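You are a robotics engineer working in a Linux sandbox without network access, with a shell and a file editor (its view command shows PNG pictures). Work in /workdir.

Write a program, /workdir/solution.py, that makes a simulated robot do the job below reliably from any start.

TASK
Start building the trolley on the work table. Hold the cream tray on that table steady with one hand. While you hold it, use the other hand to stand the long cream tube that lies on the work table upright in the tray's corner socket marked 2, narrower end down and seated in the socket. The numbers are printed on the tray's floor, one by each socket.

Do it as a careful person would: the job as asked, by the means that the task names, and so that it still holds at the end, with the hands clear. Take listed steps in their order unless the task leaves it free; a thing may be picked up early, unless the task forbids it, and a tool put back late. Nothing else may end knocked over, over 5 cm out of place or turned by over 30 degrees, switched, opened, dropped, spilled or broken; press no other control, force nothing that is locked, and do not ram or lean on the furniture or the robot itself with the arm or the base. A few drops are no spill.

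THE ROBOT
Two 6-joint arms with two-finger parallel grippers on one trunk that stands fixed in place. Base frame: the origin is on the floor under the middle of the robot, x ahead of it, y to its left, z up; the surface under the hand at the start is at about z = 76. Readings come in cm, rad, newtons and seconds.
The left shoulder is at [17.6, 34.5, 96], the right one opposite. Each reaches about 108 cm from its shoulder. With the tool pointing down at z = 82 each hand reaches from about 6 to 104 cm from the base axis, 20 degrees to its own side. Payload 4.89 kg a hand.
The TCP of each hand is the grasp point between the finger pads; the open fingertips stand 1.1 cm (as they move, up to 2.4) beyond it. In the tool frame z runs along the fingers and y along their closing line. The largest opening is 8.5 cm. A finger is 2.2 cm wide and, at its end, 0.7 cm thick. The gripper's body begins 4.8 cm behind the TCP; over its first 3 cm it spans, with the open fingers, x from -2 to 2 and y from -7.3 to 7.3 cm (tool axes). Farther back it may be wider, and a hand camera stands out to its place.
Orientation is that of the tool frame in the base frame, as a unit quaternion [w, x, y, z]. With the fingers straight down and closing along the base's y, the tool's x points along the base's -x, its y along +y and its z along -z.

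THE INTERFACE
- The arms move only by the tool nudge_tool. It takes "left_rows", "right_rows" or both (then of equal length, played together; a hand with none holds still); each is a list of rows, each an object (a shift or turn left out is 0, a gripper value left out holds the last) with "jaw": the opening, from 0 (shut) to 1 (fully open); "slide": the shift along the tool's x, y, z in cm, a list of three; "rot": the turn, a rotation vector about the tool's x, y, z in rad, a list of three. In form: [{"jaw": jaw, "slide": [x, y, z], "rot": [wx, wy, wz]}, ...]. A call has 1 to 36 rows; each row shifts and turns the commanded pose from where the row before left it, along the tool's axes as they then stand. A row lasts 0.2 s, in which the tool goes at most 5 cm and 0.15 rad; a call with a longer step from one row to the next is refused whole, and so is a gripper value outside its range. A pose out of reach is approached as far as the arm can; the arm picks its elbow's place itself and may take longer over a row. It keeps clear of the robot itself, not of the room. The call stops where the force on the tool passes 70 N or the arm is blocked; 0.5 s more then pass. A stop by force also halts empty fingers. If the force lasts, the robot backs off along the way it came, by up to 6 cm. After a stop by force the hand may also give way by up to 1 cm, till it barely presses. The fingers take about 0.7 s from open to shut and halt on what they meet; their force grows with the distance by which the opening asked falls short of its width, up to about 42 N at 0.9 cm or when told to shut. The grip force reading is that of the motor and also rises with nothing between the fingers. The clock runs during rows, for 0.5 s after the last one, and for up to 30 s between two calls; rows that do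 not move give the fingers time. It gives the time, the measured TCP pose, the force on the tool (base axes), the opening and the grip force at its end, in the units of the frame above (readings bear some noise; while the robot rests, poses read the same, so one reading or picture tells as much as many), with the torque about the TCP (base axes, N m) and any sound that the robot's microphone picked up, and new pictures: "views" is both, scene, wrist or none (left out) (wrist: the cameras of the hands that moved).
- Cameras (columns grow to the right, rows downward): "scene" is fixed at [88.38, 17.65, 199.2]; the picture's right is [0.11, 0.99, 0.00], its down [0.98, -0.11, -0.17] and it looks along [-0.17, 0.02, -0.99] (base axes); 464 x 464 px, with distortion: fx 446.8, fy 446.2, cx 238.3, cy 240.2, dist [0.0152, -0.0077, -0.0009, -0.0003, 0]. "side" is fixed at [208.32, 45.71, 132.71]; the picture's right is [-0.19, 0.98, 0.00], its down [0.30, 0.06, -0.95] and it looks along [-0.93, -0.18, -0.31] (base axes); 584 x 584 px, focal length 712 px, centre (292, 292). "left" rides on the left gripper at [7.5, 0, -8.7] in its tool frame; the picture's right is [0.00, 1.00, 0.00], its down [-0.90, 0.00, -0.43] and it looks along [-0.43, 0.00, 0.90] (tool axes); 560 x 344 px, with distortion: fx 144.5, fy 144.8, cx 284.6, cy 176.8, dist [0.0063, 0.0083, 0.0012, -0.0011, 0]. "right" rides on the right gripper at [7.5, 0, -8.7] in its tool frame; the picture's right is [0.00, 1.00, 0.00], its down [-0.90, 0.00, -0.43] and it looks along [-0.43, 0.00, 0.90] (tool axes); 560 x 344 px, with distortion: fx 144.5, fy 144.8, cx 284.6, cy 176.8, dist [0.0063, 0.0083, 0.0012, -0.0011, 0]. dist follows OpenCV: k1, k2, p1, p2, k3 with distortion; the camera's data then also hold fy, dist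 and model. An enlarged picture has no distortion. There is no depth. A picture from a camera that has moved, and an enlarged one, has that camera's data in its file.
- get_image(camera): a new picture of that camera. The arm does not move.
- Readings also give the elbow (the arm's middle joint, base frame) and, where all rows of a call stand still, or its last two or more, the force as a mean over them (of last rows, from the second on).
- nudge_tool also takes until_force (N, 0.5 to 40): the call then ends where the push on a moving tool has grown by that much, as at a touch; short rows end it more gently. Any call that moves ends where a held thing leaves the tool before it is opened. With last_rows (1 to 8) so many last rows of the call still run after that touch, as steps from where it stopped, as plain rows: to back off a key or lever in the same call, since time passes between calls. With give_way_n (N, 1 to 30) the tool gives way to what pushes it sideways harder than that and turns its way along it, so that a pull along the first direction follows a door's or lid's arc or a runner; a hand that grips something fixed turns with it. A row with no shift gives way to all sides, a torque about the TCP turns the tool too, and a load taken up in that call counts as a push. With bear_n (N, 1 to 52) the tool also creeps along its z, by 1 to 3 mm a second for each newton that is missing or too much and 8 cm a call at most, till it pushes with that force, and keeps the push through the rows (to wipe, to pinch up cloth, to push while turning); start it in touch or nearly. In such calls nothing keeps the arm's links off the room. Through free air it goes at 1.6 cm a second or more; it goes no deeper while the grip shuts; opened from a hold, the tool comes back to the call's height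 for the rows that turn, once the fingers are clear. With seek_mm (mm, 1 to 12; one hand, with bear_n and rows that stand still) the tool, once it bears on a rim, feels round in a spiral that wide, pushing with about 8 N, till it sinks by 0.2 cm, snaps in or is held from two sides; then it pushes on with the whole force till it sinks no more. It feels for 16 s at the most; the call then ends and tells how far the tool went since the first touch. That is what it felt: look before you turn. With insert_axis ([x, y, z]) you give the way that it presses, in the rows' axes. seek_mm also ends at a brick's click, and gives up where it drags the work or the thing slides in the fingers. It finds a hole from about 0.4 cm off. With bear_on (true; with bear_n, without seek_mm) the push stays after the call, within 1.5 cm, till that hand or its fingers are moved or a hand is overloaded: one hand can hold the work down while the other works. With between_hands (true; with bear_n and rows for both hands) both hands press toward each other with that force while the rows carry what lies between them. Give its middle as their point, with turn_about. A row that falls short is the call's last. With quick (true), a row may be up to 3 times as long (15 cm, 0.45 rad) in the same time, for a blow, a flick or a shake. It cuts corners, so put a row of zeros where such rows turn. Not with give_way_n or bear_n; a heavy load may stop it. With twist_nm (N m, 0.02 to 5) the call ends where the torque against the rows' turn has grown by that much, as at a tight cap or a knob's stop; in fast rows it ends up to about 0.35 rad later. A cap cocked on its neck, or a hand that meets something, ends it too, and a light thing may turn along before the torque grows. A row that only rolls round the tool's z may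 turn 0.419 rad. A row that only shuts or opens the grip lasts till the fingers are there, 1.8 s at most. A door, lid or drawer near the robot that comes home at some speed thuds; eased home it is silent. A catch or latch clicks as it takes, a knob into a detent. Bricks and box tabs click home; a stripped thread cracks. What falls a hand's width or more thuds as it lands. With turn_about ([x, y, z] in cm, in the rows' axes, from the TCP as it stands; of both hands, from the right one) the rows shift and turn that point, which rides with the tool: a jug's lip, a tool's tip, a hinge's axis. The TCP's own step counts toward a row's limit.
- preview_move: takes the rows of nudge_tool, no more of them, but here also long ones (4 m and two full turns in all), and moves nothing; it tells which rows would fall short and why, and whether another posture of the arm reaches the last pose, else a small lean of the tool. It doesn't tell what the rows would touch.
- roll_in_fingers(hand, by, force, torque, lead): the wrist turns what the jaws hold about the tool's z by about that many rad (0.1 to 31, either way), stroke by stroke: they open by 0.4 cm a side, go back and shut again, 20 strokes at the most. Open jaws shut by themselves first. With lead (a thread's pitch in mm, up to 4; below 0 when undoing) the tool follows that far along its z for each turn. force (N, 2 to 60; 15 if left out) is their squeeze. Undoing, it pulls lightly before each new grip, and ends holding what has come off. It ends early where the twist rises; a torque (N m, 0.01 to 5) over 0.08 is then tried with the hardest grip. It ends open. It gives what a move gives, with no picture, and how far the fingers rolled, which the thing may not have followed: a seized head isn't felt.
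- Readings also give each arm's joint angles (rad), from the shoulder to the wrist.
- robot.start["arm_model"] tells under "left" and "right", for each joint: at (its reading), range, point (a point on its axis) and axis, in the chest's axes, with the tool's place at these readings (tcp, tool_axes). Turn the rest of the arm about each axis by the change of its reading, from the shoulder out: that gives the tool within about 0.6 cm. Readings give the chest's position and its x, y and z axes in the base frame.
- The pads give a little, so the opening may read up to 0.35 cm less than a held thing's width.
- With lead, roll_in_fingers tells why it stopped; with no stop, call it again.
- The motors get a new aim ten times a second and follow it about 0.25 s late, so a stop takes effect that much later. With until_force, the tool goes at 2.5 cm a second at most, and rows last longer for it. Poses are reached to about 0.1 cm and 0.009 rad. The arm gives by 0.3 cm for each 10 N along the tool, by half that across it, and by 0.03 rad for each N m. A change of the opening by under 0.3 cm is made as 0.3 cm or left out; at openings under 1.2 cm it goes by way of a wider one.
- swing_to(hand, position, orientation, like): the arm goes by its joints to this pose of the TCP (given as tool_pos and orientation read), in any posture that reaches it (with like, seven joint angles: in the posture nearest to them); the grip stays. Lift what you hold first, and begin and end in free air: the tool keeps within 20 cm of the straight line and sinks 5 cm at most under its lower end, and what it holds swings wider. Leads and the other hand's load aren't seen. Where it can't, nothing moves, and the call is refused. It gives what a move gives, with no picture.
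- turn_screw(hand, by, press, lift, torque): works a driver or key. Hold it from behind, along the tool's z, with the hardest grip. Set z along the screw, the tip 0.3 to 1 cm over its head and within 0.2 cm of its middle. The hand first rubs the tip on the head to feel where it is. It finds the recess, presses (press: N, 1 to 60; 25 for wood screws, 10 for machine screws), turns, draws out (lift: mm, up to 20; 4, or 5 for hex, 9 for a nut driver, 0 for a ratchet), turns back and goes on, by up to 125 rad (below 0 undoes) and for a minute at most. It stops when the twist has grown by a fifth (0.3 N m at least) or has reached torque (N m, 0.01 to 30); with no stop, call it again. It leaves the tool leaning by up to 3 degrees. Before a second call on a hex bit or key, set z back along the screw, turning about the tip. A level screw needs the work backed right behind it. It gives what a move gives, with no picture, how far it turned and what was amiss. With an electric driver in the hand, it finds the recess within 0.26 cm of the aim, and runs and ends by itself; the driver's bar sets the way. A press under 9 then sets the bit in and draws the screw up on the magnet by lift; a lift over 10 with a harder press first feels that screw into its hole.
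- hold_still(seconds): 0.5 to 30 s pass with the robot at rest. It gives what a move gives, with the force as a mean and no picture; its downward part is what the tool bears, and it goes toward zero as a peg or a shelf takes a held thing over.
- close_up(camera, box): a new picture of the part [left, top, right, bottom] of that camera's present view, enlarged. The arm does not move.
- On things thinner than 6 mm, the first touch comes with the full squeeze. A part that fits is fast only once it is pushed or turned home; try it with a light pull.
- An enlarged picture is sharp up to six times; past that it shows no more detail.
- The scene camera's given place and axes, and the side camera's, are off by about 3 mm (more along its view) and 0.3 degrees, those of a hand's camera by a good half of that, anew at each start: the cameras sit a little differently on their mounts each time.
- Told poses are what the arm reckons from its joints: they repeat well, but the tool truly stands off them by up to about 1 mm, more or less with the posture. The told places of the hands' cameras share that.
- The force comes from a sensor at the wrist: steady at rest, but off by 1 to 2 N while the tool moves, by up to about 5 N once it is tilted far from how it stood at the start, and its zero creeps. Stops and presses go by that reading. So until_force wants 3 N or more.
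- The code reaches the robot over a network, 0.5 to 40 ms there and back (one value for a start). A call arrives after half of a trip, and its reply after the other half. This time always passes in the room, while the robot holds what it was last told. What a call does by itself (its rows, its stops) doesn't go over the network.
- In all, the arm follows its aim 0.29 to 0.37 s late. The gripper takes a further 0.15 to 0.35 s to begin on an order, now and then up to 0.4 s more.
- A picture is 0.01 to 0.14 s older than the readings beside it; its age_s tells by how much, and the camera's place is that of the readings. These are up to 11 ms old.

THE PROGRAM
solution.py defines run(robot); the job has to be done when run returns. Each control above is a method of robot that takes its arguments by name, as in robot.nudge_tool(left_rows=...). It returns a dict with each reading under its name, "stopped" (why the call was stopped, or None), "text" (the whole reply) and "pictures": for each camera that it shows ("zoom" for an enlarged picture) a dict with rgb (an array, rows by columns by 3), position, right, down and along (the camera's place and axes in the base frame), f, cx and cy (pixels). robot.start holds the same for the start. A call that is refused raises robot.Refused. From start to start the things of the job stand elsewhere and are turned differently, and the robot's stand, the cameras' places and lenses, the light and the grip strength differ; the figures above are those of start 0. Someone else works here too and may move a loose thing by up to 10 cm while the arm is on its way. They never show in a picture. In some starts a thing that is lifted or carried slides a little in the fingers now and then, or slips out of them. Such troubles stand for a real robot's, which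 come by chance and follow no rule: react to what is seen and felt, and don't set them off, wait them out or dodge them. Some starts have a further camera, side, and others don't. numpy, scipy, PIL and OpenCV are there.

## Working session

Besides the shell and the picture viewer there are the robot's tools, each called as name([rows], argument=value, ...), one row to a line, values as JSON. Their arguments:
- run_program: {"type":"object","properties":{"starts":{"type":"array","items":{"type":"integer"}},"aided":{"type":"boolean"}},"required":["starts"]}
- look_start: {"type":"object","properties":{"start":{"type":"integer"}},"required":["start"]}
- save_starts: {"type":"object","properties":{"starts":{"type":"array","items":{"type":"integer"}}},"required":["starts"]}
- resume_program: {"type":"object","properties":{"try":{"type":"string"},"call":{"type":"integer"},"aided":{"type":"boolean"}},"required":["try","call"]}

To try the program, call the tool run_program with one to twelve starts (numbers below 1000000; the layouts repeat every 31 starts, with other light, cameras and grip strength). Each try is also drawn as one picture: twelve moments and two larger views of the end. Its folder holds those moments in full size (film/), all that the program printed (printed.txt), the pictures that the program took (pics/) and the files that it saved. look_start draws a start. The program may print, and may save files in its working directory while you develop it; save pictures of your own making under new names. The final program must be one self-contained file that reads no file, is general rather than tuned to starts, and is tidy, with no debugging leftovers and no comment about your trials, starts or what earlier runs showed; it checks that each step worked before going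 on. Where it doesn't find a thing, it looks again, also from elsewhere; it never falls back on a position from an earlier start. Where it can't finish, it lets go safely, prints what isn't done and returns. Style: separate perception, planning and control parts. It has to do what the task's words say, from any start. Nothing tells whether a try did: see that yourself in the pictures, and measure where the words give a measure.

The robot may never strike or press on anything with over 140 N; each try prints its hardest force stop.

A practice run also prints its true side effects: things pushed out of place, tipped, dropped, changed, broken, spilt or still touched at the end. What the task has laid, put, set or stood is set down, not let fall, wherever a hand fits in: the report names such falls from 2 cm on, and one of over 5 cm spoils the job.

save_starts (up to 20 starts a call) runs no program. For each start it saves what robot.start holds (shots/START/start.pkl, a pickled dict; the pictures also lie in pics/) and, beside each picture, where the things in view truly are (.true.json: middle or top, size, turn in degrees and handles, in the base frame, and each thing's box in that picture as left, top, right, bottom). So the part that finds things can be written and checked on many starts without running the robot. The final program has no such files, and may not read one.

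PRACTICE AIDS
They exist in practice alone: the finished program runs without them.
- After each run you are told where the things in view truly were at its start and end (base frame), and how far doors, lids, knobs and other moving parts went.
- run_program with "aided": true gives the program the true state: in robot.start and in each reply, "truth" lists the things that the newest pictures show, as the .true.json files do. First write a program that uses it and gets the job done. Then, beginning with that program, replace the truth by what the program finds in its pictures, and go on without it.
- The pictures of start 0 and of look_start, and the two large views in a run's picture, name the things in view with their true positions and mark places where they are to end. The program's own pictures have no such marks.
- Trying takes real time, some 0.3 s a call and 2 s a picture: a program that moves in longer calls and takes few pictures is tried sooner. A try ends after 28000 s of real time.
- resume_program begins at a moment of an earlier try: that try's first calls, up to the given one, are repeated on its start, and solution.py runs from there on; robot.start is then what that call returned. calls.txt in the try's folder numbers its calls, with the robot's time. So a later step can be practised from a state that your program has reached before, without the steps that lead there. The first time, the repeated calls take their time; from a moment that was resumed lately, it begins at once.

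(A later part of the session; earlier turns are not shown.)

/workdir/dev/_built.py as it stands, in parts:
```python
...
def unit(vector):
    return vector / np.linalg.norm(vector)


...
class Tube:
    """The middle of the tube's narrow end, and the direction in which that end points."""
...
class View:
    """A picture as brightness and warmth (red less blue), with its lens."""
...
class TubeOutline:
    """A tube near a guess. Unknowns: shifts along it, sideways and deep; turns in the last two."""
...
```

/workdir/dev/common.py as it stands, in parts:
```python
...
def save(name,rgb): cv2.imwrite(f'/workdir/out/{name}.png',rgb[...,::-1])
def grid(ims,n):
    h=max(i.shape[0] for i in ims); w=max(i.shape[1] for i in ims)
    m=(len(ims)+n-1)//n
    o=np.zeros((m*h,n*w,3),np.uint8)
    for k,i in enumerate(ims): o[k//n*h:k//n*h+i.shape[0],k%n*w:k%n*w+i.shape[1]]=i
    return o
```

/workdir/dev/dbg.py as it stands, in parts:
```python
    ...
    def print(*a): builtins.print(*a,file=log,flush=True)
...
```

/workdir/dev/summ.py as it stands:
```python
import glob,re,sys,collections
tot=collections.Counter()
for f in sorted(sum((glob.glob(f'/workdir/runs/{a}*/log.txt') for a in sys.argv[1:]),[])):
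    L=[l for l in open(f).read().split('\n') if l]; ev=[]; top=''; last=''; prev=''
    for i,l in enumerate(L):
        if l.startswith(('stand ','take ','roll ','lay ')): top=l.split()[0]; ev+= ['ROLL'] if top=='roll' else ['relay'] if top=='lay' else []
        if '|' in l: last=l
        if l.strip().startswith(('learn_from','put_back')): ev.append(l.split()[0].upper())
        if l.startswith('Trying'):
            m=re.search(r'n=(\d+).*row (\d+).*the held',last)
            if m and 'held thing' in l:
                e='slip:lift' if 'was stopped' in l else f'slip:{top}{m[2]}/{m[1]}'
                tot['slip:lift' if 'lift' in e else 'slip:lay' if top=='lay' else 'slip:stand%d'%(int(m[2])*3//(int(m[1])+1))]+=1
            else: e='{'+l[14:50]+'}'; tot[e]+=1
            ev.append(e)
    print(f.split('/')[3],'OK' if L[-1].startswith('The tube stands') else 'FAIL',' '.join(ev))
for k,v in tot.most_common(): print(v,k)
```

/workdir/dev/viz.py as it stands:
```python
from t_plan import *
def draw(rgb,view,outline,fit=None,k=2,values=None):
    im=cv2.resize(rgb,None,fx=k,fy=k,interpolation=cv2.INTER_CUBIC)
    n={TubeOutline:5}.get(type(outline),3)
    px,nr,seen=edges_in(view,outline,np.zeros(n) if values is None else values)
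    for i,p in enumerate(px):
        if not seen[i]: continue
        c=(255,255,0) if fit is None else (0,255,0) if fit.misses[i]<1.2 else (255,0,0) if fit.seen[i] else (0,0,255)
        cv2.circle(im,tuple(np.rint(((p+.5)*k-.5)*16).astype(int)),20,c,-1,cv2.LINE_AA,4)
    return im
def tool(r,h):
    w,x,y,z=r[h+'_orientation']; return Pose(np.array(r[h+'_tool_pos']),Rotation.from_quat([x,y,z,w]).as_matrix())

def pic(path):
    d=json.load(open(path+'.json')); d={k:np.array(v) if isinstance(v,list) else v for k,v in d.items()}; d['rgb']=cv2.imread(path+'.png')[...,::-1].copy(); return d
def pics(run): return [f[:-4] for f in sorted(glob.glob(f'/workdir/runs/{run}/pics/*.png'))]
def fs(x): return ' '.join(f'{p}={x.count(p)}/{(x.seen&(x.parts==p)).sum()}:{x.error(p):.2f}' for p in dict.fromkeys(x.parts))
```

run_program(starts=[100,101,102,103,104,105,106,107,108,109,110,111])

```text
start 100: the program ran to its end; ended at 137 s after 71 calls; force stops 0; side effects: none; picture: runs/020_start100/film.png
truly, at the start (base frame, cm): base tray middle [92.9, 43.5, 78.3], turned -129.0 degrees; trolley post middle [75.2, -10.1, 77.7], turned -124.0 degrees; base tray socket number 2 top [63.1, 46.4, 78.5], turned -129.0 degrees
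truly, at the end (base frame, cm): base tray middle [93.0, 43.6, 78.3], turned -129.0 degrees; trolley post middle [63.3, 46.7, 95.5], turned 126.0 degrees; base tray socket number 2 top [63.3, 46.7, 78.5], turned -129.0 degrees

start 101: the program ran to its end; ended at 149 s after 74 calls; force stops 0; side effects: none; picture: runs/020_start101/film.png
truly, at the start (base frame, cm): base tray middle [80.5, 39.8, 78.3], turned 122.0 degrees; trolley post middle [80.2, -15.1, 77.7], turned -124.0 degrees; base tray socket number 2 top [92.8, 67.1, 78.5], turned 122.0 degrees
truly, at the end (base frame, cm): base tray middle [80.3, 39.7, 78.3], turned 122.0 degrees; trolley post middle [92.6, 67.0, 95.5], turned -96.0 degrees; base tray socket number 2 top [92.6, 67.0, 78.5], turned 122.0 degrees

start 102: the program ran to its end; ended at 101 s after 54 calls; force stops 0; side effects: none; picture: runs/020_start102/film.png
truly, at the start (base frame, cm): base tray middle [102.5, 20.8, 78.3], turned -113.0 degrees; trolley post middle [75.2, -20.1, 77.7], turned -124.0 degrees; base tray socket number 2 top [73.0, 15.5, 78.5], turned -113.0 degrees
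truly, at the end (base frame, cm): base tray middle [102.7, 21.2, 78.3], turned -113.0 degrees; trolley post middle [73.3, 15.8, 95.5], turned 45.0 degrees; base tray socket number 2 top [73.3, 15.8, 78.5], turned -113.0 degrees

start 103: the program ran to its end; ended at 115 s after 56 calls; force stops 0; side effects: none; picture: runs/020_start103/film.png
truly, at the start (base frame, cm): base tray middle [66.7, 20.5, 78.3], turned 74.0 degrees; trolley post middle [50.2, -30.1, 77.7], turned -124.0 degrees; base tray socket number 2 top [95.3, 29.3, 78.5], turned 74.0 degrees
truly, at the end (base frame, cm): base tray middle [66.8, 20.6, 78.3], turned 73.0 degrees; trolley post middle [95.4, 29.3, 95.5], turned -35.0 degrees; base tray socket number 2 top [95.4, 29.3, 78.5], turned 73.0 degrees

start 104: the program ran to its end; ended at 318 s after 161 calls; force stops 0; side effects: none; picture: runs/020_start104/film.png
truly, at the start (base frame, cm): base tray middle [90.3, 41.1, 78.3], turned -47.0 degrees; trolley post middle [75.2, -15.1, 77.7], turned -124.0 degrees; base tray socket number 2 top [83.5, 11.9, 78.5], turned -47.0 degrees
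truly, at the end (base frame, cm): base tray middle [90.3, 41.4, 78.3], turned -46.0 degrees; trolley post middle [83.8, 12.1, 95.5], turned 98.0 degrees; base tray socket number 2 top [83.8, 12.1, 78.5], turned -46.0 degrees

start 105: the program ran to its end; ended at 124 s after 70 calls; force stops 0; side effects: none; picture: runs/020_start105/film.png
truly, at the start (base frame, cm): base tray middle [75.8, 35.6, 78.3], turned -65.0 degrees; trolley post middle [75.2, -15.1, 77.7], turned -124.0 degrees; base tray socket number 2 top [59.9, 10.2, 78.5], turned -65.0 degrees
truly, at the end (base frame, cm): base tray middle [75.8, 35.8, 78.3], turned -65.0 degrees; trolley post middle [60.0, 10.3, 95.5], turned 27.0 degrees; base tray socket number 2 top [60.0, 10.3, 78.5], turned -65.0 degrees

start 106: the program ran to its end; ended at 80 s after 38 calls; force stops 0; side effects: none; picture: runs/020_start106/film.png
truly, at the start (base frame, cm): base tray middle [74.5, 30.5, 78.3], turned -159.0 degrees; trolley post middle [70.2, -15.1, 77.7], turned -124.0 degrees; base tray socket number 2 top [50.3, 48.1, 78.5], turned -159.0 degrees
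truly, at the end (base frame, cm): base tray middle [74.4, 30.6, 78.3], turned -159.0 degrees; trolley post middle [50.2, 48.2, 95.5], turned 55.0 degrees; base tray socket number 2 top [50.2, 48.2, 78.5], turned -159.0 degrees

start 107: the program ran to its end; ended at 281 s after 139 calls; force stops 0; side effects: none; picture: runs/020_start107/film.png
truly, at the start (base frame, cm): base tray middle [65.9, 18.8, 78.3], turned 76.0 degrees; trolley post middle [50.2, -30.1, 77.7], turned -124.0 degrees; base tray socket number 2 top [94.1, 28.8, 78.5], turned 76.0 degrees
truly, at the end (base frame, cm): base tray middle [65.9, 18.7, 78.3], turned 76.0 degrees; trolley post middle [94.1, 28.8, 95.5], turned 60.0 degrees; base tray socket number 2 top [94.1, 28.8, 78.5], turned 76.0 degrees

start 108: the program ran to its end; ended at 141 s after 70 calls; force stops 0; side effects: none; picture: runs/020_start108/film.png
truly, at the start (base frame, cm): base tray middle [63.5, 16.4, 78.3], turned 100.0 degrees; trolley post middle [50.2, -30.1, 77.7], turned -124.0 degrees; base tray socket number 2 top [85.3, 37.0, 78.5], turned 100.0 degrees
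truly, at the end (base frame, cm): base tray middle [63.5, 16.4, 78.3], turned 100.0 degrees; trolley post middle [85.3, 37.0, 95.5], turned -14.0 degrees; base tray socket number 2 top [85.3, 37.0, 78.5], turned 100.0 degrees

start 109: the program ran to its end; ended at 105 s after 55 calls; force stops 0; side effects: none; picture: runs/020_start109/film.png
truly, at the start (base frame, cm): base tray middle [72.5, 27.2, 78.3], turned 14.0 degrees; trolley post middle [50.2, -20.1, 77.7], turned -124.0 degrees; base tray socket number 2 top [94.7, 7.1, 78.5], turned 14.0 degrees; rubber mallet middle [96.0, -40.0, 78.9], turned -2.0 degrees
truly, at the end (base frame, cm): base tray middle [72.4, 27.4, 78.3], turned 14.0 degrees; trolley post middle [94.6, 7.2, 95.5], turned 14.0 degrees; base tray socket number 2 top [94.6, 7.2, 78.5], turned 14.0 degrees

start 110: the program ran to its end; ended at 150 s after 66 calls; force stops 0; side effects: none; picture: runs/020_start110/film.png
truly, at the start (base frame, cm): base tray middle [78.5, 46.1, 78.3], turned 33.0 degrees; trolley post middle [75.2, -10.1, 77.7], turned -124.0 degrees; base tray socket number 2 top [105.9, 34.0, 78.5], turned 33.0 degrees
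truly, at the end (base frame, cm): base tray middle [78.6, 46.2, 78.3], turned 33.0 degrees; trolley post middle [106.0, 34.2, 95.5], turned -143.0 degrees; base tray socket number 2 top [106.0, 34.2, 78.5], turned 33.0 degrees

start 111: the program ran to its end; ended at 2063 s after 1078 calls; force stops 0; side effects: post on the floor; picture: runs/020_start111/film.png
truly, at the start (base frame, cm): base tray middle [84.2, 24.4, 78.3], turned 100.0 degrees; trolley post middle [80.2, -20.1, 77.7], turned -124.0 degrees; base tray socket number 2 top [105.9, 45.1, 78.5], turned 100.0 degrees
truly, at the end (base frame, cm): base tray middle [84.2, 24.4, 78.3], turned 100.0 degrees; trolley post middle [157.6, 137.3, 1.8], turned -9.0 degrees; base tray socket number 2 top [105.9, 45.1, 78.5], turned 100.0 degrees
Not done: the tube isn't seen standing in the socket.
```

```bash
cd /workdir/dev; python summ.py 020; grep -v "refine\|# pic" ../runs/020_start111/log.txt | cut -c1-170 | awk '/find_tube -> None/{exit} {print}' | tail -32
```

```text
020_start100 OK slip:lift {the tube is no longer where it was s} LEARN_FROM_RIM
020_start101 OK {the tube is no longer where it was s} relay
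020_start102 OK LEARN_FROM_RIM LEARN_FROM_RIM
020_start103 OK relay
020_start104 OK {the tube is no longer where it was s} slip:lift slip:stand8/23 relay slip:lift slip:stand11/23 relay LEARN_FROM_RIM LEARN_FROM_RIM
020_start105 OK slip:lift LEARN_FROM_RIM LEARN_FROM_RIM
020_start106 OK 
020_start107 OK slip:lift relay slip:lift slip:stand10/23 ROLL
020_start108 OK relay slip:lift
020_start109 OK slip:stand6/21
020_start110 OK {the tube is no longer where it was s} relay
020_start111 FAIL {the tube is no longer where it was s} relay slip:lift {the tube has slid too far in the lef} PUT_BACK slip:stand10/36 {the tube wasn't found.} {the tube wasn't found.} {the tube wasn't found.} {the tube wasn't found.} {the tube wasn't found.} {the tube wasn't found.} {the tube wasn't found.} {the tube wasn't found.} {the tube wasn't found.} {the tube wasn't found.} {the tube wasn't found.} {the tube wasn't found.} {the tube wasn't found.} {the tube wasn't found.} {the tube wasn't found.} {the tube wasn't found.} {the tube wasn't found.} {the tube wasn't found.} {the tube wasn't found.} {the tube wasn't found.} {the tube wasn't found.} {the tube wasn't found.} {the tube wasn't found.} {the tube wasn't found.} {the tube wasn't found.}
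25 {the tube wasn't found.}
8 slip:lift
5 {the tube is no longer where it was s}
3 slip:stand1
2 slip:stand0
1 {the tube has slid too far in the lef}
  find_tube -> (Tube([84.05 -4.17 77.76],[0.717 0.697 0.   ]), Room)
  withdraw 
stand Roles(left,8,0.74) Grip(12.0,30,1,8.5)
  take left Grip(12.0,30,1,8.5)
    | t=106.0 left n=3 [41.47, 61.98, 107.9] F=[0.1, -0.3, 0.4] w=8.52 g=0.0 
    | t=112.7 left n=30 [75.42, -12.51, 87.53] F=[-0.4, 0.5, 0.5] w=8.52 g=0.1 
    tube_under -> Tube([83.53 -3.67 77.76],[0.714 0.7   0.   ])
    | t=116.1 left n=11 [74.9, -11.98, 82.34] F=[-0.3, 0.1, 0.7] w=8.52 g=0.0 
    tube_under -> Tube([83.53 -3.67 77.76],[0.713 0.701 0.   ])
    | t=118.9 left n=8 [74.97, -12.17, 78.75] F=[-0.2, 0.1, 0.9] w=8.52 g=0.0 
    tube_under -> Tube([83.54 -3.68 77.76],[0.714 0.701 0.   ])
    | t=121.0 left n=3 [74.98, -12.15, 78.75] F=[0.0, 0.1, 0.9] w=3.45 g=25.0 
    | t=123.1 left n=7 [75.06, -12.2, 87.75] F=[-0.4, 0.0, -0.1] w=3.45 g=24.6 
  measure_held 
    tube_in -> Tube([ 1.014e+01 -1.000e-02  6.560e+00],[0.869 0.001 0.494])
  | t=130.3 left n=32 [101.28, 40.38, 97.1] F=[-0.3, 1.5, 1.3] w=3.45 g=24.9 
  measure_held 
    tube_in -> Tube([11.48  0.15  4.26],[0.969 0.003 0.245])
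Trying again: the tube has slid too far in the left hand.
withdraw 
  | t=133.2 left n=3 [101.31, 40.39, 97.1] F=[-0.4, 1.4, 1.3] w=3.45 g=24.6 
  put_back 
    find_tray -> Tray([84.77 23.9 ],100.1,s=[106.48  44.53])
    lay Tube([92.82 -6.27 77.76],[0.966 0.259 0.   ])
      | t=136.8 left n=36 [96.35, 28.09, 94.78] F=[-0.5, 1.0, 1.7] w=0.0 g=19.5 stopped in row 10 (left hand): the held  heard: thud
Trying again: the left hand didn't arrive: stopped in row 10 (left hand): the held thing left the tool; the commanded pose is now the measured one.
withdraw 
  | t=138.1 left n=3 [96.35, 28.1, 94.79] F=[-0.5, 1.2, 1.5] w=0.0 g=19.9 
  | t=139.9 left n=3 [96.35, 28.1, 94.79] F=[-0.2, 1.2, 1.7] w=5.04 g=0.0 
  | t=144.8 left n=21 [41.28, 61.82, 107.92] F=[-0.2, -0.3, 0.2] w=5.04 g=0.1  heard: thud, thud
survey 
  find_tray -> Tray([84.76 23.92],100.1,s=[106.47  44.55])
```

View /workdir/runs/020_start111/film.png

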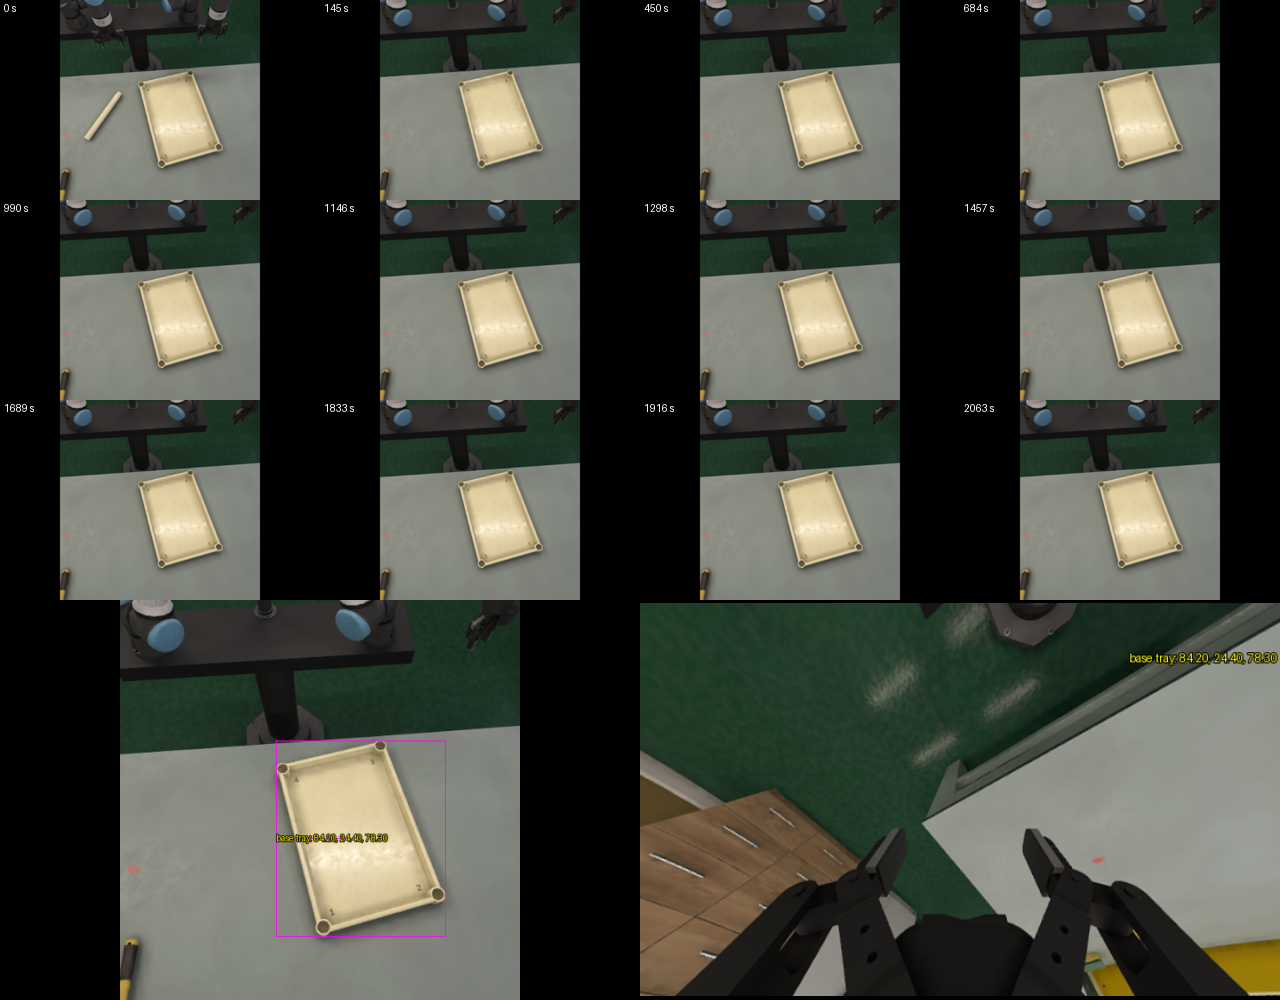

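```bash
cd /workdir/runs; for s in 100 102 104 105; do echo == $s; grep -v "# pic" 020_start$s/log.txt | tac | sed '/^stand/q' | tac | sed -n '/measure_held/,/press_home/p' | grep -v "is_caught\|hold_tray" | cut -c1-175 | awk '/hold|tube_in|refine -> Fit\(Tube|mouth_and|lower|learn|stopped/' | sed 's/stopped in row/stop/; s/(right hand).*//' ; done
```

```text
== 100
      refine -> Fit(Tube([54.38  6.96 86.4 ],[-0.772  0.636  0.007]) body=24/24:0.09 spigot=12/12:0.11 collar=0/0:2.00 tip=10/11:0.29 butt=0/0:2.00)
    tube_in -> Tube([ 9.77 -0.17  7.2 ],[ 0.866 -0.002  0.499])
      refine -> Fit(Tube([69.33 46.53 84.51],[ 0.044  0.064 -0.997]) body=24/24:0.42 spigot=10/12:0.65 collar=0/0:2.00 tip=11/11:0.31 butt=0/0:2.00)
    tube_in -> Tube([ 9.73 -0.16  7.99],[0.823 0.002 0.567])
      refine -> Fit(Tube([63.26 46.39 83.64],[-0.001  0.002 -1.   ]) body=4/4:0.38 spigot=9/12:0.64 collar=0/0:2.00 tip=9/11:0.72 butt=0/0:2.00)
    mouth_and_tip -> ([63.39 46.59 80.62], True)
    lower [63.39 46.59 80.62] 1.00
      | t=100.9 right n=22 [62.69, 45.8, 92.56] F=[-0.3, -2.1, 2.0] w=3.47 g=30.8 stop 13 
    lower -> False
    learn_from_rim [63.39 46.59 80.62]
      refine -> Fit(Tube([63.31 46.53 83.86],[-0.003 -0.003 -1.   ]) body=0/4:1.81 spigot=12/12:0.53 collar=0/0:2.00 tip=10/11:0.54 butt=0/0:2.00)
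    mouth_and_tip -> ([63.39 46.58 80.58], True)
    lower [63.39 46.58 80.58] 1.00
      | t=113.4 right n=22 [62.95, 46.29, 91.01] F=[-3.0, -5.3, 0.8] w=3.47 g=30.1 stop 19 
    lower -> True
== 102
      refine -> Fit(Tube([ 61.19 -10.5   86.97],[-0.827  0.561  0.027]) body=24/24:0.08 spigot=12/12:0.12 collar=0/0:2.00 tip=11/11:0.18 butt=0/0:2.00)
    tube_in -> Tube([10.02  0.11  6.8 ],[0.878 0.005 0.479])
      refine -> Fit(Tube([79.91 16.55 84.5 ],[-0.001 -0.008 -1.   ]) body=22/24:0.49 spigot=12/12:0.41 collar=0/0:2.00 tip=11/11:0.25 butt=0/0:2.00)
    tube_in -> Tube([10.42  0.    7.  ],[0.882 0.007 0.47 ])
      refine -> Fit(Tube([73.11 15.92 83.74],[-0.005 -0.    -1.   ]) body=2/4:1.10 spigot=6/12:1.09 collar=0/0:2.00 tip=10/11:0.45 butt=0/0:2.00)
    mouth_and_tip -> ([72.99 15.62 80.72], True)
    lower [72.99 15.62 80.72] 0.95
      | t=53.9 right n=21 [72.18, 14.58, 92.72] F=[-1.9, 0.7, 3.0] w=3.44 g=32.5 stop 11 
    lower -> False
    learn_from_rim [72.99 15.62 80.72]
      refine -> Fit(Tube([72.89 15.59 83.97],[-0.004  0.001 -1.   ]) body=0/4:1.68 spigot=12/12:0.58 collar=0/0:2.00 tip=1/11:1.82 butt=0/0:2.00)
    mouth_and_tip -> ([72.99 15.62 80.73], False)
        refine -> Fit(Tube([73.17 16.07 83.53],[-0.004  0.005 -1.   ]) body=23/24:0.30 spigot=12/12:0.18 collar=0/0:2.00 tip=11/11:0.34 butt=0/0:2.00)
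      tube_in -> Tube([10.39  0.03  6.93],[0.881 0.01  0.473])
      refine -> Fit(Tube([73.15 15.64 83.92],[ 0.009 -0.002 -1.   ]) body=3/4:0.86 spigot=6/12:0.90 collar=0/0:2.00 tip=10/11:0.48 butt=0/0:2.00)
    mouth_and_tip -> ([72.99 15.62 80.74], True)
    lower [72.99 15.62 80.74] 0.95
      | t=67.8 right n=22 [72.21, 14.75, 92.72] F=[-2.1, -0.1, 4.1] w=3.44 g=32.7 stop 11 
    lower -> False
    learn_from_rim [72.99 15.62 80.74]
      refine -> Fit(Tube([73.   15.59 83.99],[ 0.002 -0.001 -1.   ]) body=0/4:1.76 spigot=12/12:0.60 collar=0/0:2.00 tip=11/11:0.31 butt=0/0:2.00)
    mouth_and_tip -> ([73.01 15.64 80.72], True)
    lower [73.01 15.64 80.72] 0.95
      | t=79.4 right n=21 [72.55, 15.17, 91.21] F=[-2.6, 0.1, 2.3] w=3.44 g=33.1 stop 18 
    lower -> True
== 104
      refine -> Fit(Tube([57.48 -7.04 86.53],[-0.965  0.264  0.003]) body=24/24:0.08 spigot=12/12:0.16 collar=0/0:2.00 tip=11/11:0.18 butt=0/0:2.00)
    tube_in -> Tube([9.73 0.12 7.15],[0.865 0.008 0.501])
      refine -> Fit(Tube([85.79 17.51 84.85],[ 0.05   0.023 -0.998]) body=24/24:0.44 spigot=12/12:0.30 collar=0/0:2.00 tip=11/11:0.35 butt=0/0:2.00)
    tube_in -> Tube([9.69 0.08 7.72],[0.839 0.002 0.545])
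      refine -> Fit(Tube([83.61 11.99 83.63],[-0.002  0.007 -1.   ]) body=4/4:0.97 spigot=9/12:0.68 collar=0/0:2.00 tip=10/11:0.60 butt=0/0:2.00)
    mouth_and_tip -> ([83.67 12.12 80.65], True)
    lower [83.67 12.12 80.65] 0.60
      | t=273.6 right n=22 [82.78, 11.46, 92.52] F=[-1.3, -0.4, 0.0] w=3.46 g=36.1 stop 12 
    lower -> False
    learn_from_rim [83.67 12.12 80.65]
      refine -> Fit(Tube([83.65 12.18 83.88],[-0.003  0.006 -1.   ]) body=1/4:1.63 spigot=12/12:0.55 collar=0/0:2.00 tip=1/11:1.83 butt=0/0:2.00)
    mouth_and_tip -> ([83.7  12.15 80.64], False)
        refine -> Fit(Tube([84.11 12.42 83.49],[-0.009 -0.004 -1.   ]) body=23/24:0.40 spigot=12/12:0.23 collar=0/0:2.00 tip=11/11:0.37 butt=0/0:2.00)
      tube_in -> Tube([9.65 0.03 7.67],[ 0.845 -0.003  0.535])
      refine -> Fit(Tube([83.68 12.14 83.81],[-0.     0.001 -1.   ]) body=4/4:0.48 spigot=12/12:0.33 collar=0/0:2.00 tip=10/11:0.65 butt=0/0:2.00)
    mouth_and_tip -> ([83.7  12.16 80.64], True)
    lower [83.7  12.16 80.64] 0.60
      | t=285.4 right n=22 [82.7, 11.35, 92.51] F=[-1.4, -0.3, 0.3] w=3.46 g=36.2 stop 11 
    lower -> False
    learn_from_rim [83.7  12.16 80.64]
      refine -> Fit(Tube([83.72 12.19 83.91],[-0.001  0.001 -1.   ]) body=2/4:1.34 spigot=12/12:0.20 collar=0/0:2.00 tip=11/11:0.33 butt=0/0:2.00)
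    mouth_and_tip -> ([83.72 12.13 80.63], True)
    lower [83.72 12.13 80.63] 0.60
      | t=296.2 right n=22 [83.07, 11.62, 91.03] F=[-0.4, 0.2, -0.5] w=3.46 g=35.5 stop 19 
    lower -> True
== 105
      refine -> Fit(Tube([60.83 -5.31 86.64],[-0.825  0.565  0.006]) body=24/24:0.06 spigot=12/12:0.11 collar=0/0:2.00 tip=11/11:0.22 butt=0/0:2.00)
    tube_in -> Tube([ 9.83 -0.05  6.95],[ 0.87  -0.004  0.494])
      refine -> Fit(Tube([63.3  15.6  84.91],[ 0.031  0.023 -0.999]) body=23/24:0.30 spigot=11/12:0.65 collar=0/0:2.00 tip=11/11:0.13 butt=0/0:2.00)
    tube_in -> Tube([ 9.79 -0.05  7.35],[ 0.849 -0.007  0.529])
      refine -> Fit(Tube([59.8  10.37 83.75],[ 0.001  0.003 -1.   ]) body=4/4:0.56 spigot=12/12:0.37 collar=0/0:2.00 tip=9/11:0.68 butt=0/0:2.00)
    mouth_and_tip -> ([59.84 10.36 80.62], True)
    lower [59.84 10.36 80.62] 0.65
      | t=78.0 right n=22 [59.05, 9.72, 92.51] F=[-1.8, 2.3, 4.5] w=3.44 g=37.7 stop 10 
    lower -> False
    learn_from_rim [59.84 10.36 80.62]
      refine -> Fit(Tube([59.79 10.36 83.75],[-0.009  0.001 -1.   ]) body=2/4:1.25 spigot=6/12:1.23 collar=0/0:2.00 tip=4/11:1.32 butt=0/0:2.00)
    mouth_and_tip -> ([59.85 10.38 80.64], False)
        refine -> Fit(Tube([59.99 10.61 83.48],[-0.019 -0.004 -1.   ]) body=22/24:0.35 spigot=11/12:0.34 collar=0/0:2.00 tip=11/11:0.25 butt=0/0:2.00)
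      tube_in -> Tube([9.8  0.04 7.26],[ 0.854 -0.005  0.52 ])
      refine -> Fit(Tube([59.92 10.31 83.87],[ 0.004 -0.001 -1.   ]) body=4/4:0.34 spigot=8/12:0.92 collar=0/0:2.00 tip=11/11:0.32 butt=0/0:2.00)
    mouth_and_tip -> ([59.84 10.38 80.64], True)
    lower [59.84 10.38 80.64] 0.65
      | t=91.0 right n=22 [58.95, 9.6, 92.51] F=[-1.0, 2.6, 4.8] w=3.44 g=37.6 stop 10 
    lower -> False
    learn_from_rim [59.84 10.38 80.64]
      refine -> Fit(Tube([59.78 10.4  83.85],[-0.005  0.005 -1.   ]) body=2/4:1.22 spigot=6/12:1.04 collar=0/0:2.00 tip=9/11:0.56 butt=0/0:2.00)
    mouth_and_tip -> ([59.85 10.39 80.64], True)
    lower [59.85 10.39 80.64] 0.65
      | t=103.5 right n=22 [59.29, 9.79, 90.99] F=[-1.1, 2.0, 3.4] w=3.44 g=37.8 stop 20 
    lower -> True
```

```bash
cd /workdir/dev; cat > /tmp/a.py <<'EOF'
from viz import *
import re
def picat(run,n): return pics(run)[n-1]
def inhand(run):
    L=open(f'/workdir/runs/{run}/log.txt').read().split('\n'); out=[]; n=0; k=0
    for i,l in enumerate(L):
        if '# pic' in l: n=int(l.split()[2])
        if 'refine ->' in l: last=l
        if 'tube_in -> T' in l:
            v=[np.array(x.split(),float) for x in re.findall(r'\[([^\]]*)\]',last)]; out.append((n,Tube(v[0],unit(v[1])),l))
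    return out
if __name__=='__main__':
  ims=[]
  for run in ('020_start100','020_start105'):
    P=[p for p in pics(run)]; print(len(P),os.path.basename(P[0]))
    for n,t,l in inhand(run)[:2]:
        p=pic(P[n-1+OFF]); v=View(p,'right'); o=TubeOutline(t,t.tip-v.eye); 
        ims.append(draw(p['rgb'],v,o,None,k=2)[:,200:920])
  save('a',grid(ims,2))
EOF
ls ../runs/020_start100/pics | head -12; sed -i 's/OFF/0/' /tmp/a.py; cp /tmp/a.py t_inhand.py; python t_inhand.py
```

```text
000_left.json
000_left.png
000_right.json
000_right.png
000_scene.json
000_scene.png
000_side.json
000_side.png
004_scene.json
004_scene.png
005_zoom.json
005_zoom.png
28 000_left
26 000_left
```

View /workdir/out/a.png

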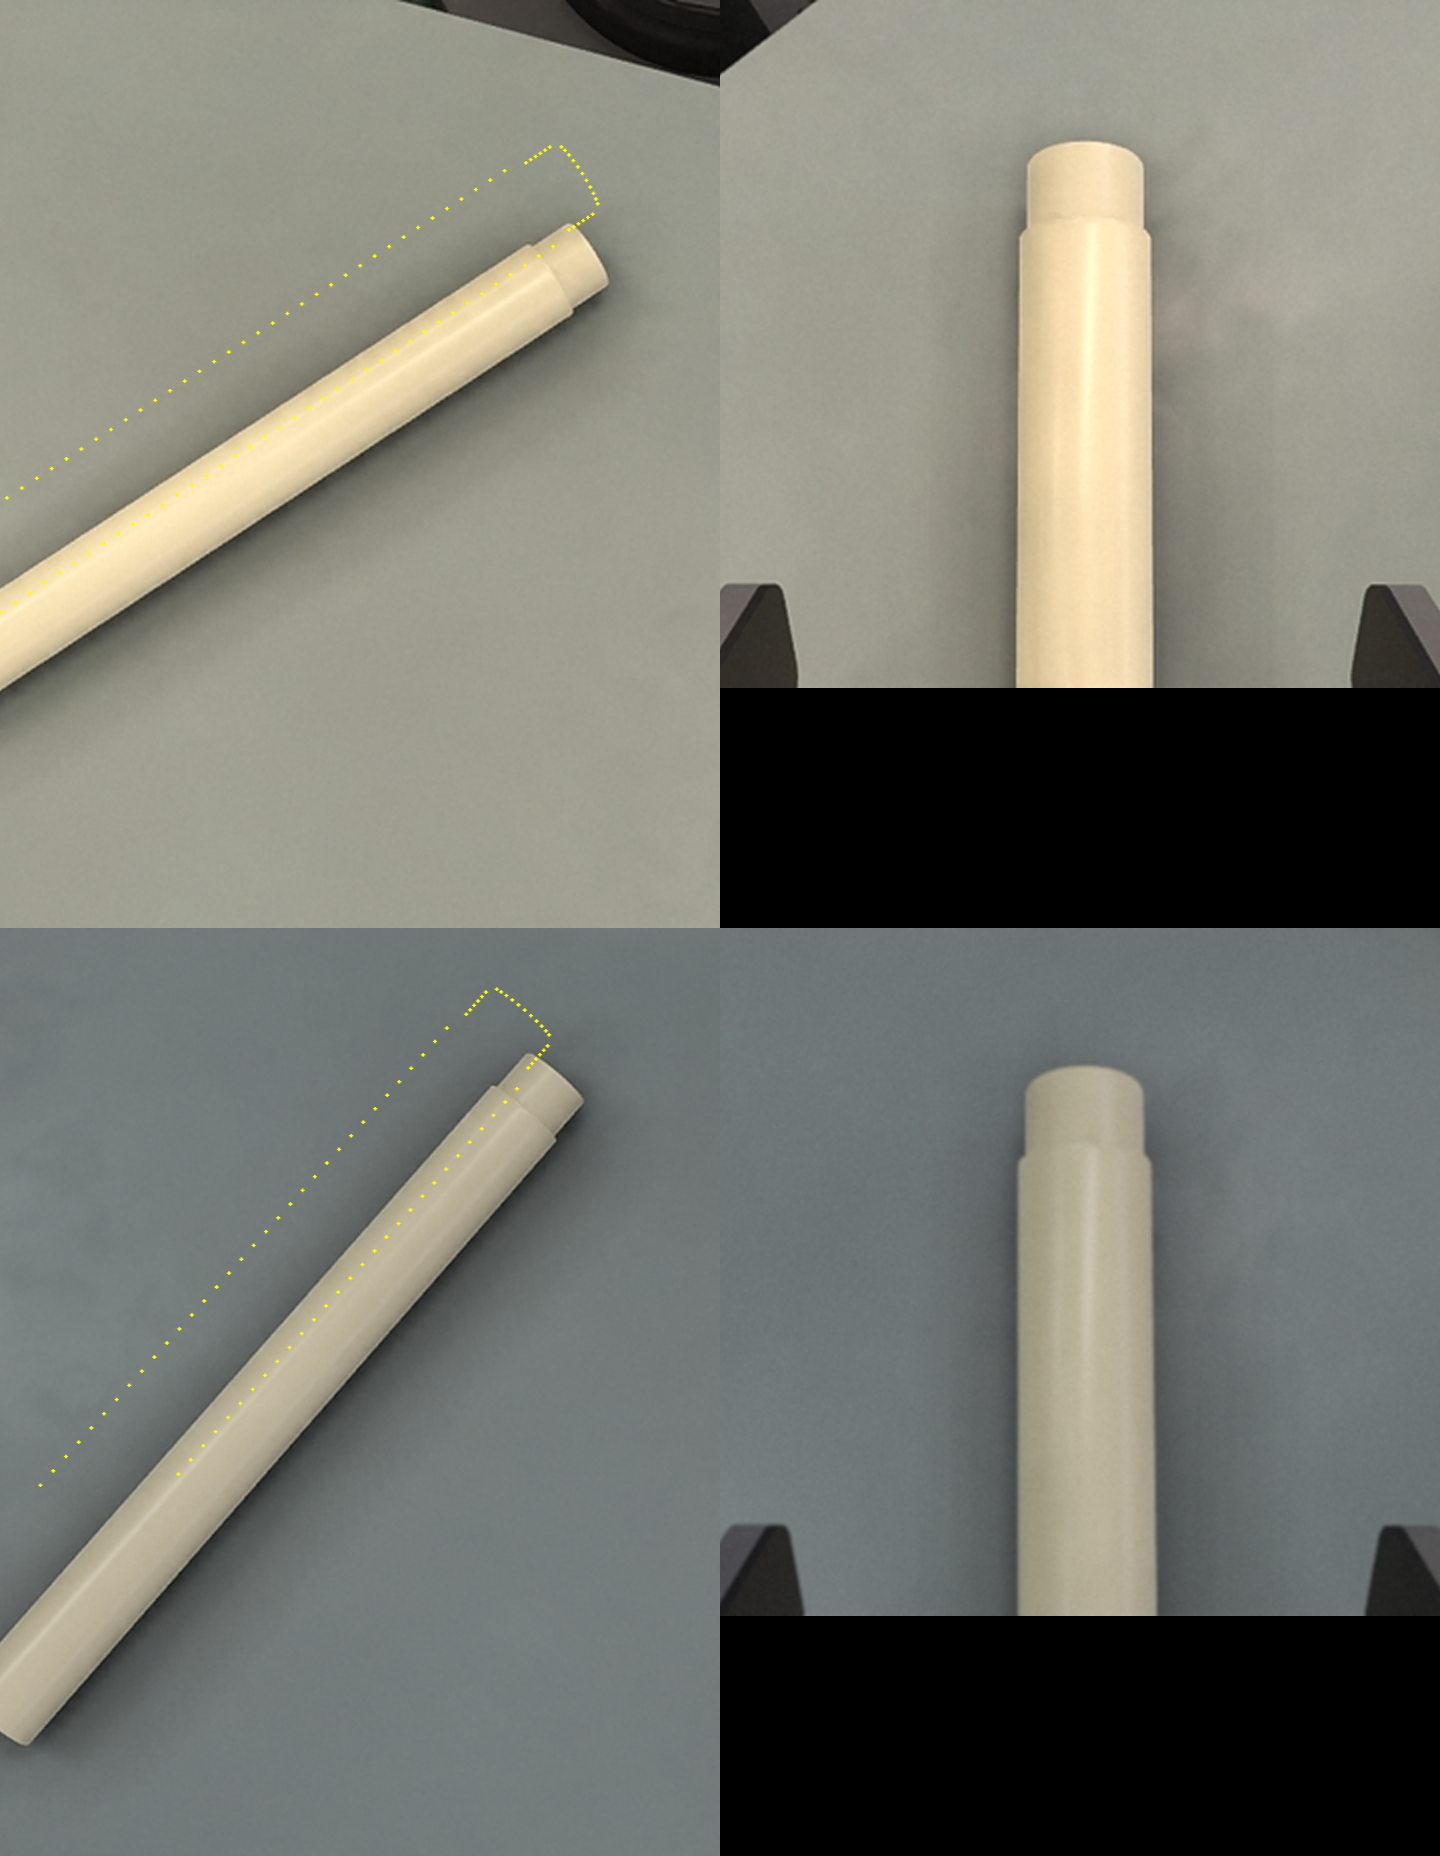

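```bash
cd /workdir/dev; sed -i "s/P=\[p for p in pics(run)\]/P=[p for p in pics(run) if '\/000_' not in p]/; s/k=2)\[:,200:920\]/k=2)[:480,300:820]/; s/grid(ims,2)/grid(ims,4)/" t_inhand.py; python t_inhand.py
```

```text
24 004_scene
22 004_scene
```

View /workdir/out/a.png

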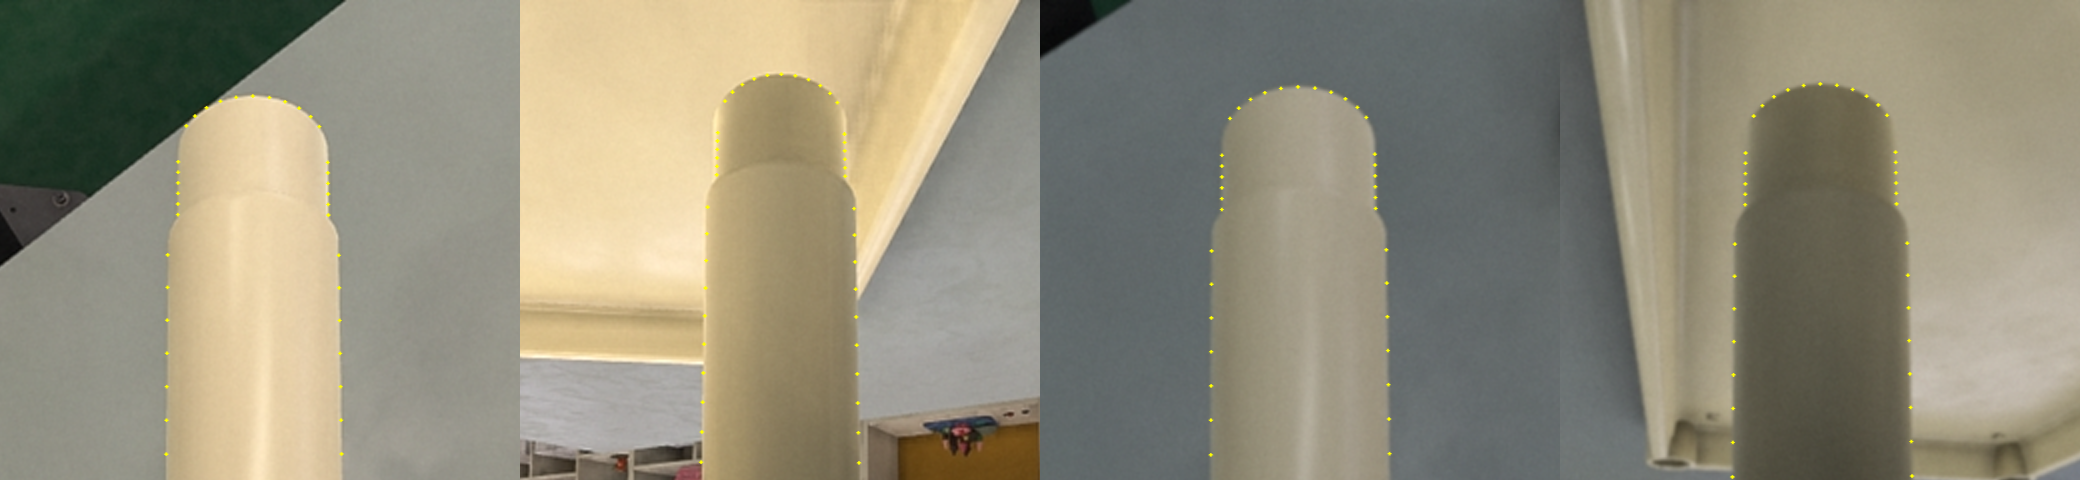

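```bash
cd /workdir/dev; python - <<'EOF'
import glob,re,numpy as np
for f in sorted(glob.glob('/workdir/runs/0[12]*/log.txt')):
    L=open(f).read().split('\n'); row=[]; 
    for i,l in enumerate(L):
        if l.startswith('stand'):
            if len(row)>2: print(*row)
            row=[f.split('/')[3][1:].replace('start','')]
        if 'tube_under -> T' in l and row: 
            z=float(re.findall(r'\[([^\]]*)\]',l)[0].split()[2]); row=row[:1]+[f'z{z:.0f}']
        if 'tube_in -> T' in l and row:
            v=[np.array(x.split(),float) for x in re.findall(r'\[([^\]]*)\]',l)]
            e=re.findall(r':([\d.]+)',L[i-1]); a=v[0]+1.565*np.array([v[1][2],0,-v[1][0]])-[7.5,0,-8.7]
            row.append(f'| {v[0]@[-.5,0,.866]-1:+.2f} b{np.degrees(np.arctan2(a[0],a[2])):.1f} e{e[0]}/{e[1]}')
    if len(row)>3: print(*row)
EOF
```

```text
16_10 z78 | -0.30 b14.0 e0.34/0.20 | -0.27 b14.0 e0.09/0.27
16_15 z78 | -0.34 b14.2 e0.28/0.27 | -0.78 b15.6 e0.28/0.33
16_16 z78 | -0.09 b13.1 e0.44/0.14
16_16 z78 | -0.20 b13.4 e0.41/0.43 | -0.12 b12.6 e0.14/0.17
17_10 z79 | -0.09 b12.9 e0.28/0.17 | -0.07 b12.6 e0.19/0.28
17_11 z78 | +0.01 b12.5 e0.09/0.12 | +0.62 b12.0 e0.37/0.49
17_13 z79 | +0.31 b11.7 e0.58/0.22
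17_13 z79 | +0.31 b11.6 e0.67/0.15 | +1.00 b11.4 e0.31/0.65
17_14 z79 | -0.39 b13.3 e0.53/0.44 | -0.32 b13.2 e0.18/0.28
17_15 z79 | -0.13 b13.1 e0.52/0.24
17_15 z79 | -0.09 b13.0 e0.50/0.20
17_15 z79 | -0.10 b12.8 e0.43/0.13 | -0.36 b13.7 e0.33/0.22
17_17 z78 | +0.11 b12.4 e0.09/0.17 | +0.07 b12.4 e0.12/0.51
17_18 z79 | -0.21 b13.3 e0.51/0.28 | -0.31 b13.3 e0.14/0.31
17_19 z79 | +0.77 b12.6 e0.41/0.25 | +0.44 b12.4 e0.23/0.73
17_21 z79 | +0.04 b12.3 e0.30/0.37 | +0.13 b12.1 e0.15/0.26
17_9 z78 | +0.12 b12.5 e0.08/0.12 | +0.80 b12.1 e0.43/0.58 | +0.62 b12.0 e0.26/0.37
18_10 z78 | -0.18 b13.1 e0.07/0.12 | -0.16 b12.9 e0.11/0.32
18_11 z78 | -0.01 b12.6 e0.09/0.15 | +0.71 b12.3 e0.47/0.56
18_13 z82 | +0.15 b12.1 e0.18/0.12
18_13 z79 | +0.26 b11.8 e0.36/0.28
18_13 z79 | +0.34 b11.6 e0.26/0.25
18_13 z79 | +0.28 b12.0 e0.27/0.30
18_13 z79 | -0.27 b13.3 e0.39/0.29
18_13 z79 | +0.56 b11.5 e0.43/0.23 | +1.26 b11.6 e0.44/0.54 | +0.88 b11.6 e0.32/0.43
18_15 z79 | +0.04 b12.8 e0.42/0.64
18_15 z79 | -0.10 b13.0 e0.34/0.14 | -0.51 b14.0 e0.36/0.18
18_17 z79 | +0.59 b12.0 e0.39/0.67 | -0.27 b13.9 e0.09/0.66
18_18 z78 | -0.38 b13.7 e0.08/0.13 | -0.40 b13.9 e0.10/0.31
18_19 z79 | +1.28 b12.1 e0.49/0.23 | +0.53 b12.0 e0.35/0.30 | +0.19 b11.8 e0.16/0.22 | +0.44 b12.2 e0.13/0.49 | +0.25 b12.0 e0.17/0.46
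18_9 z78 | +0.07 b12.3 e0.09/0.15 | +0.67 b11.9 e0.34/0.35
19_0 z78 | +0.19 b12.0 e0.09/0.12 | +0.24 b12.0 e0.09/0.32
19_1 z78 | +0.26 b11.8 e0.05/0.08 | +0.26 b12.0 e0.08/0.23 | +0.30 b11.7 e0.11/0.15
19_10 z78 | +0.04 b12.7 e0.09/0.16 | -0.02 b12.6 e0.09/0.17
19_18 z78 | -0.36 b13.8 e0.09/0.13 | -0.44 b13.8 e0.27/0.16
19_19 z78 | +0.11 b12.4 e0.08/0.18 | +0.22 b12.3 e0.27/0.82
19_23 z78 | -0.10 b12.9 e0.08/0.10 | -0.19 b12.6 e0.16/0.14
19_24 z78 | -0.10 b12.9 e0.08/0.16 | -0.77 b14.4 e0.10/0.15
19_3 z78 | +0.25 b12.0 e0.11/0.14 | +0.31 b12.3 e0.19/0.53
19_4 z78 | -0.32 b13.1 e0.10/0.19 | -0.37 b13.3 e0.23/0.18
19_5 z78 | +0.16 b12.1 e0.09/0.14 | +0.19 b11.9 e0.12/0.10
19_8 z78 | +0.01 b12.6 e0.07/0.11 | -0.08 b12.7 e0.23/0.30
20_100 z78 | +0.35 b11.8 e0.09/0.11 | +1.05 b11.4 e0.42/0.65
20_101 z78 | +0.27 b11.8 e0.07/0.12 | +0.31 b11.7 e0.20/0.39
20_102 z78 | -0.12 b13.0 e0.08/0.12 | -0.15 b14.3 e0.49/0.41 | -0.19 b14.3 e0.30/0.18
20_103 z78 | +0.47 b11.2 e0.08/0.11 | +0.35 b11.2 e0.14/0.29
20_104 z78 | +0.33 b11.7 e0.08/0.16 | +0.84 b11.4 e0.44/0.30 | +0.82 b11.2 e0.40/0.23
20_105 z78 | +0.10 b12.3 e0.06/0.11 | +0.47 b12.0 e0.30/0.65 | +0.39 b12.0 e0.35/0.34
20_106 z78 | -0.16 b13.0 e0.08/0.14 | -0.46 b14.0 e0.32/0.44
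20_107 z78 | -0.11 b12.8 e0.07/0.16 | -1.45 b16.6 e0.09/0.22 | -1.57 b18.3 e0.19/0.08
20_108 z78 | -0.32 b13.7 e0.08/0.11 | -0.34 b13.4 e0.26/0.25
20_109 z78 | +0.07 b12.3 e0.09/0.18
20_109 z78 | +0.16 b12.1 e0.08/0.12 | +0.12 b11.7 e0.07/0.11
20_110 z78 | -0.01 b12.5 e0.10/0.15 | -0.01 b12.4 e0.09/0.19
20_111 z78 | -0.39 b13.8 e0.09/0.13 | -3.05 b20.9 e0.15/0.27
```

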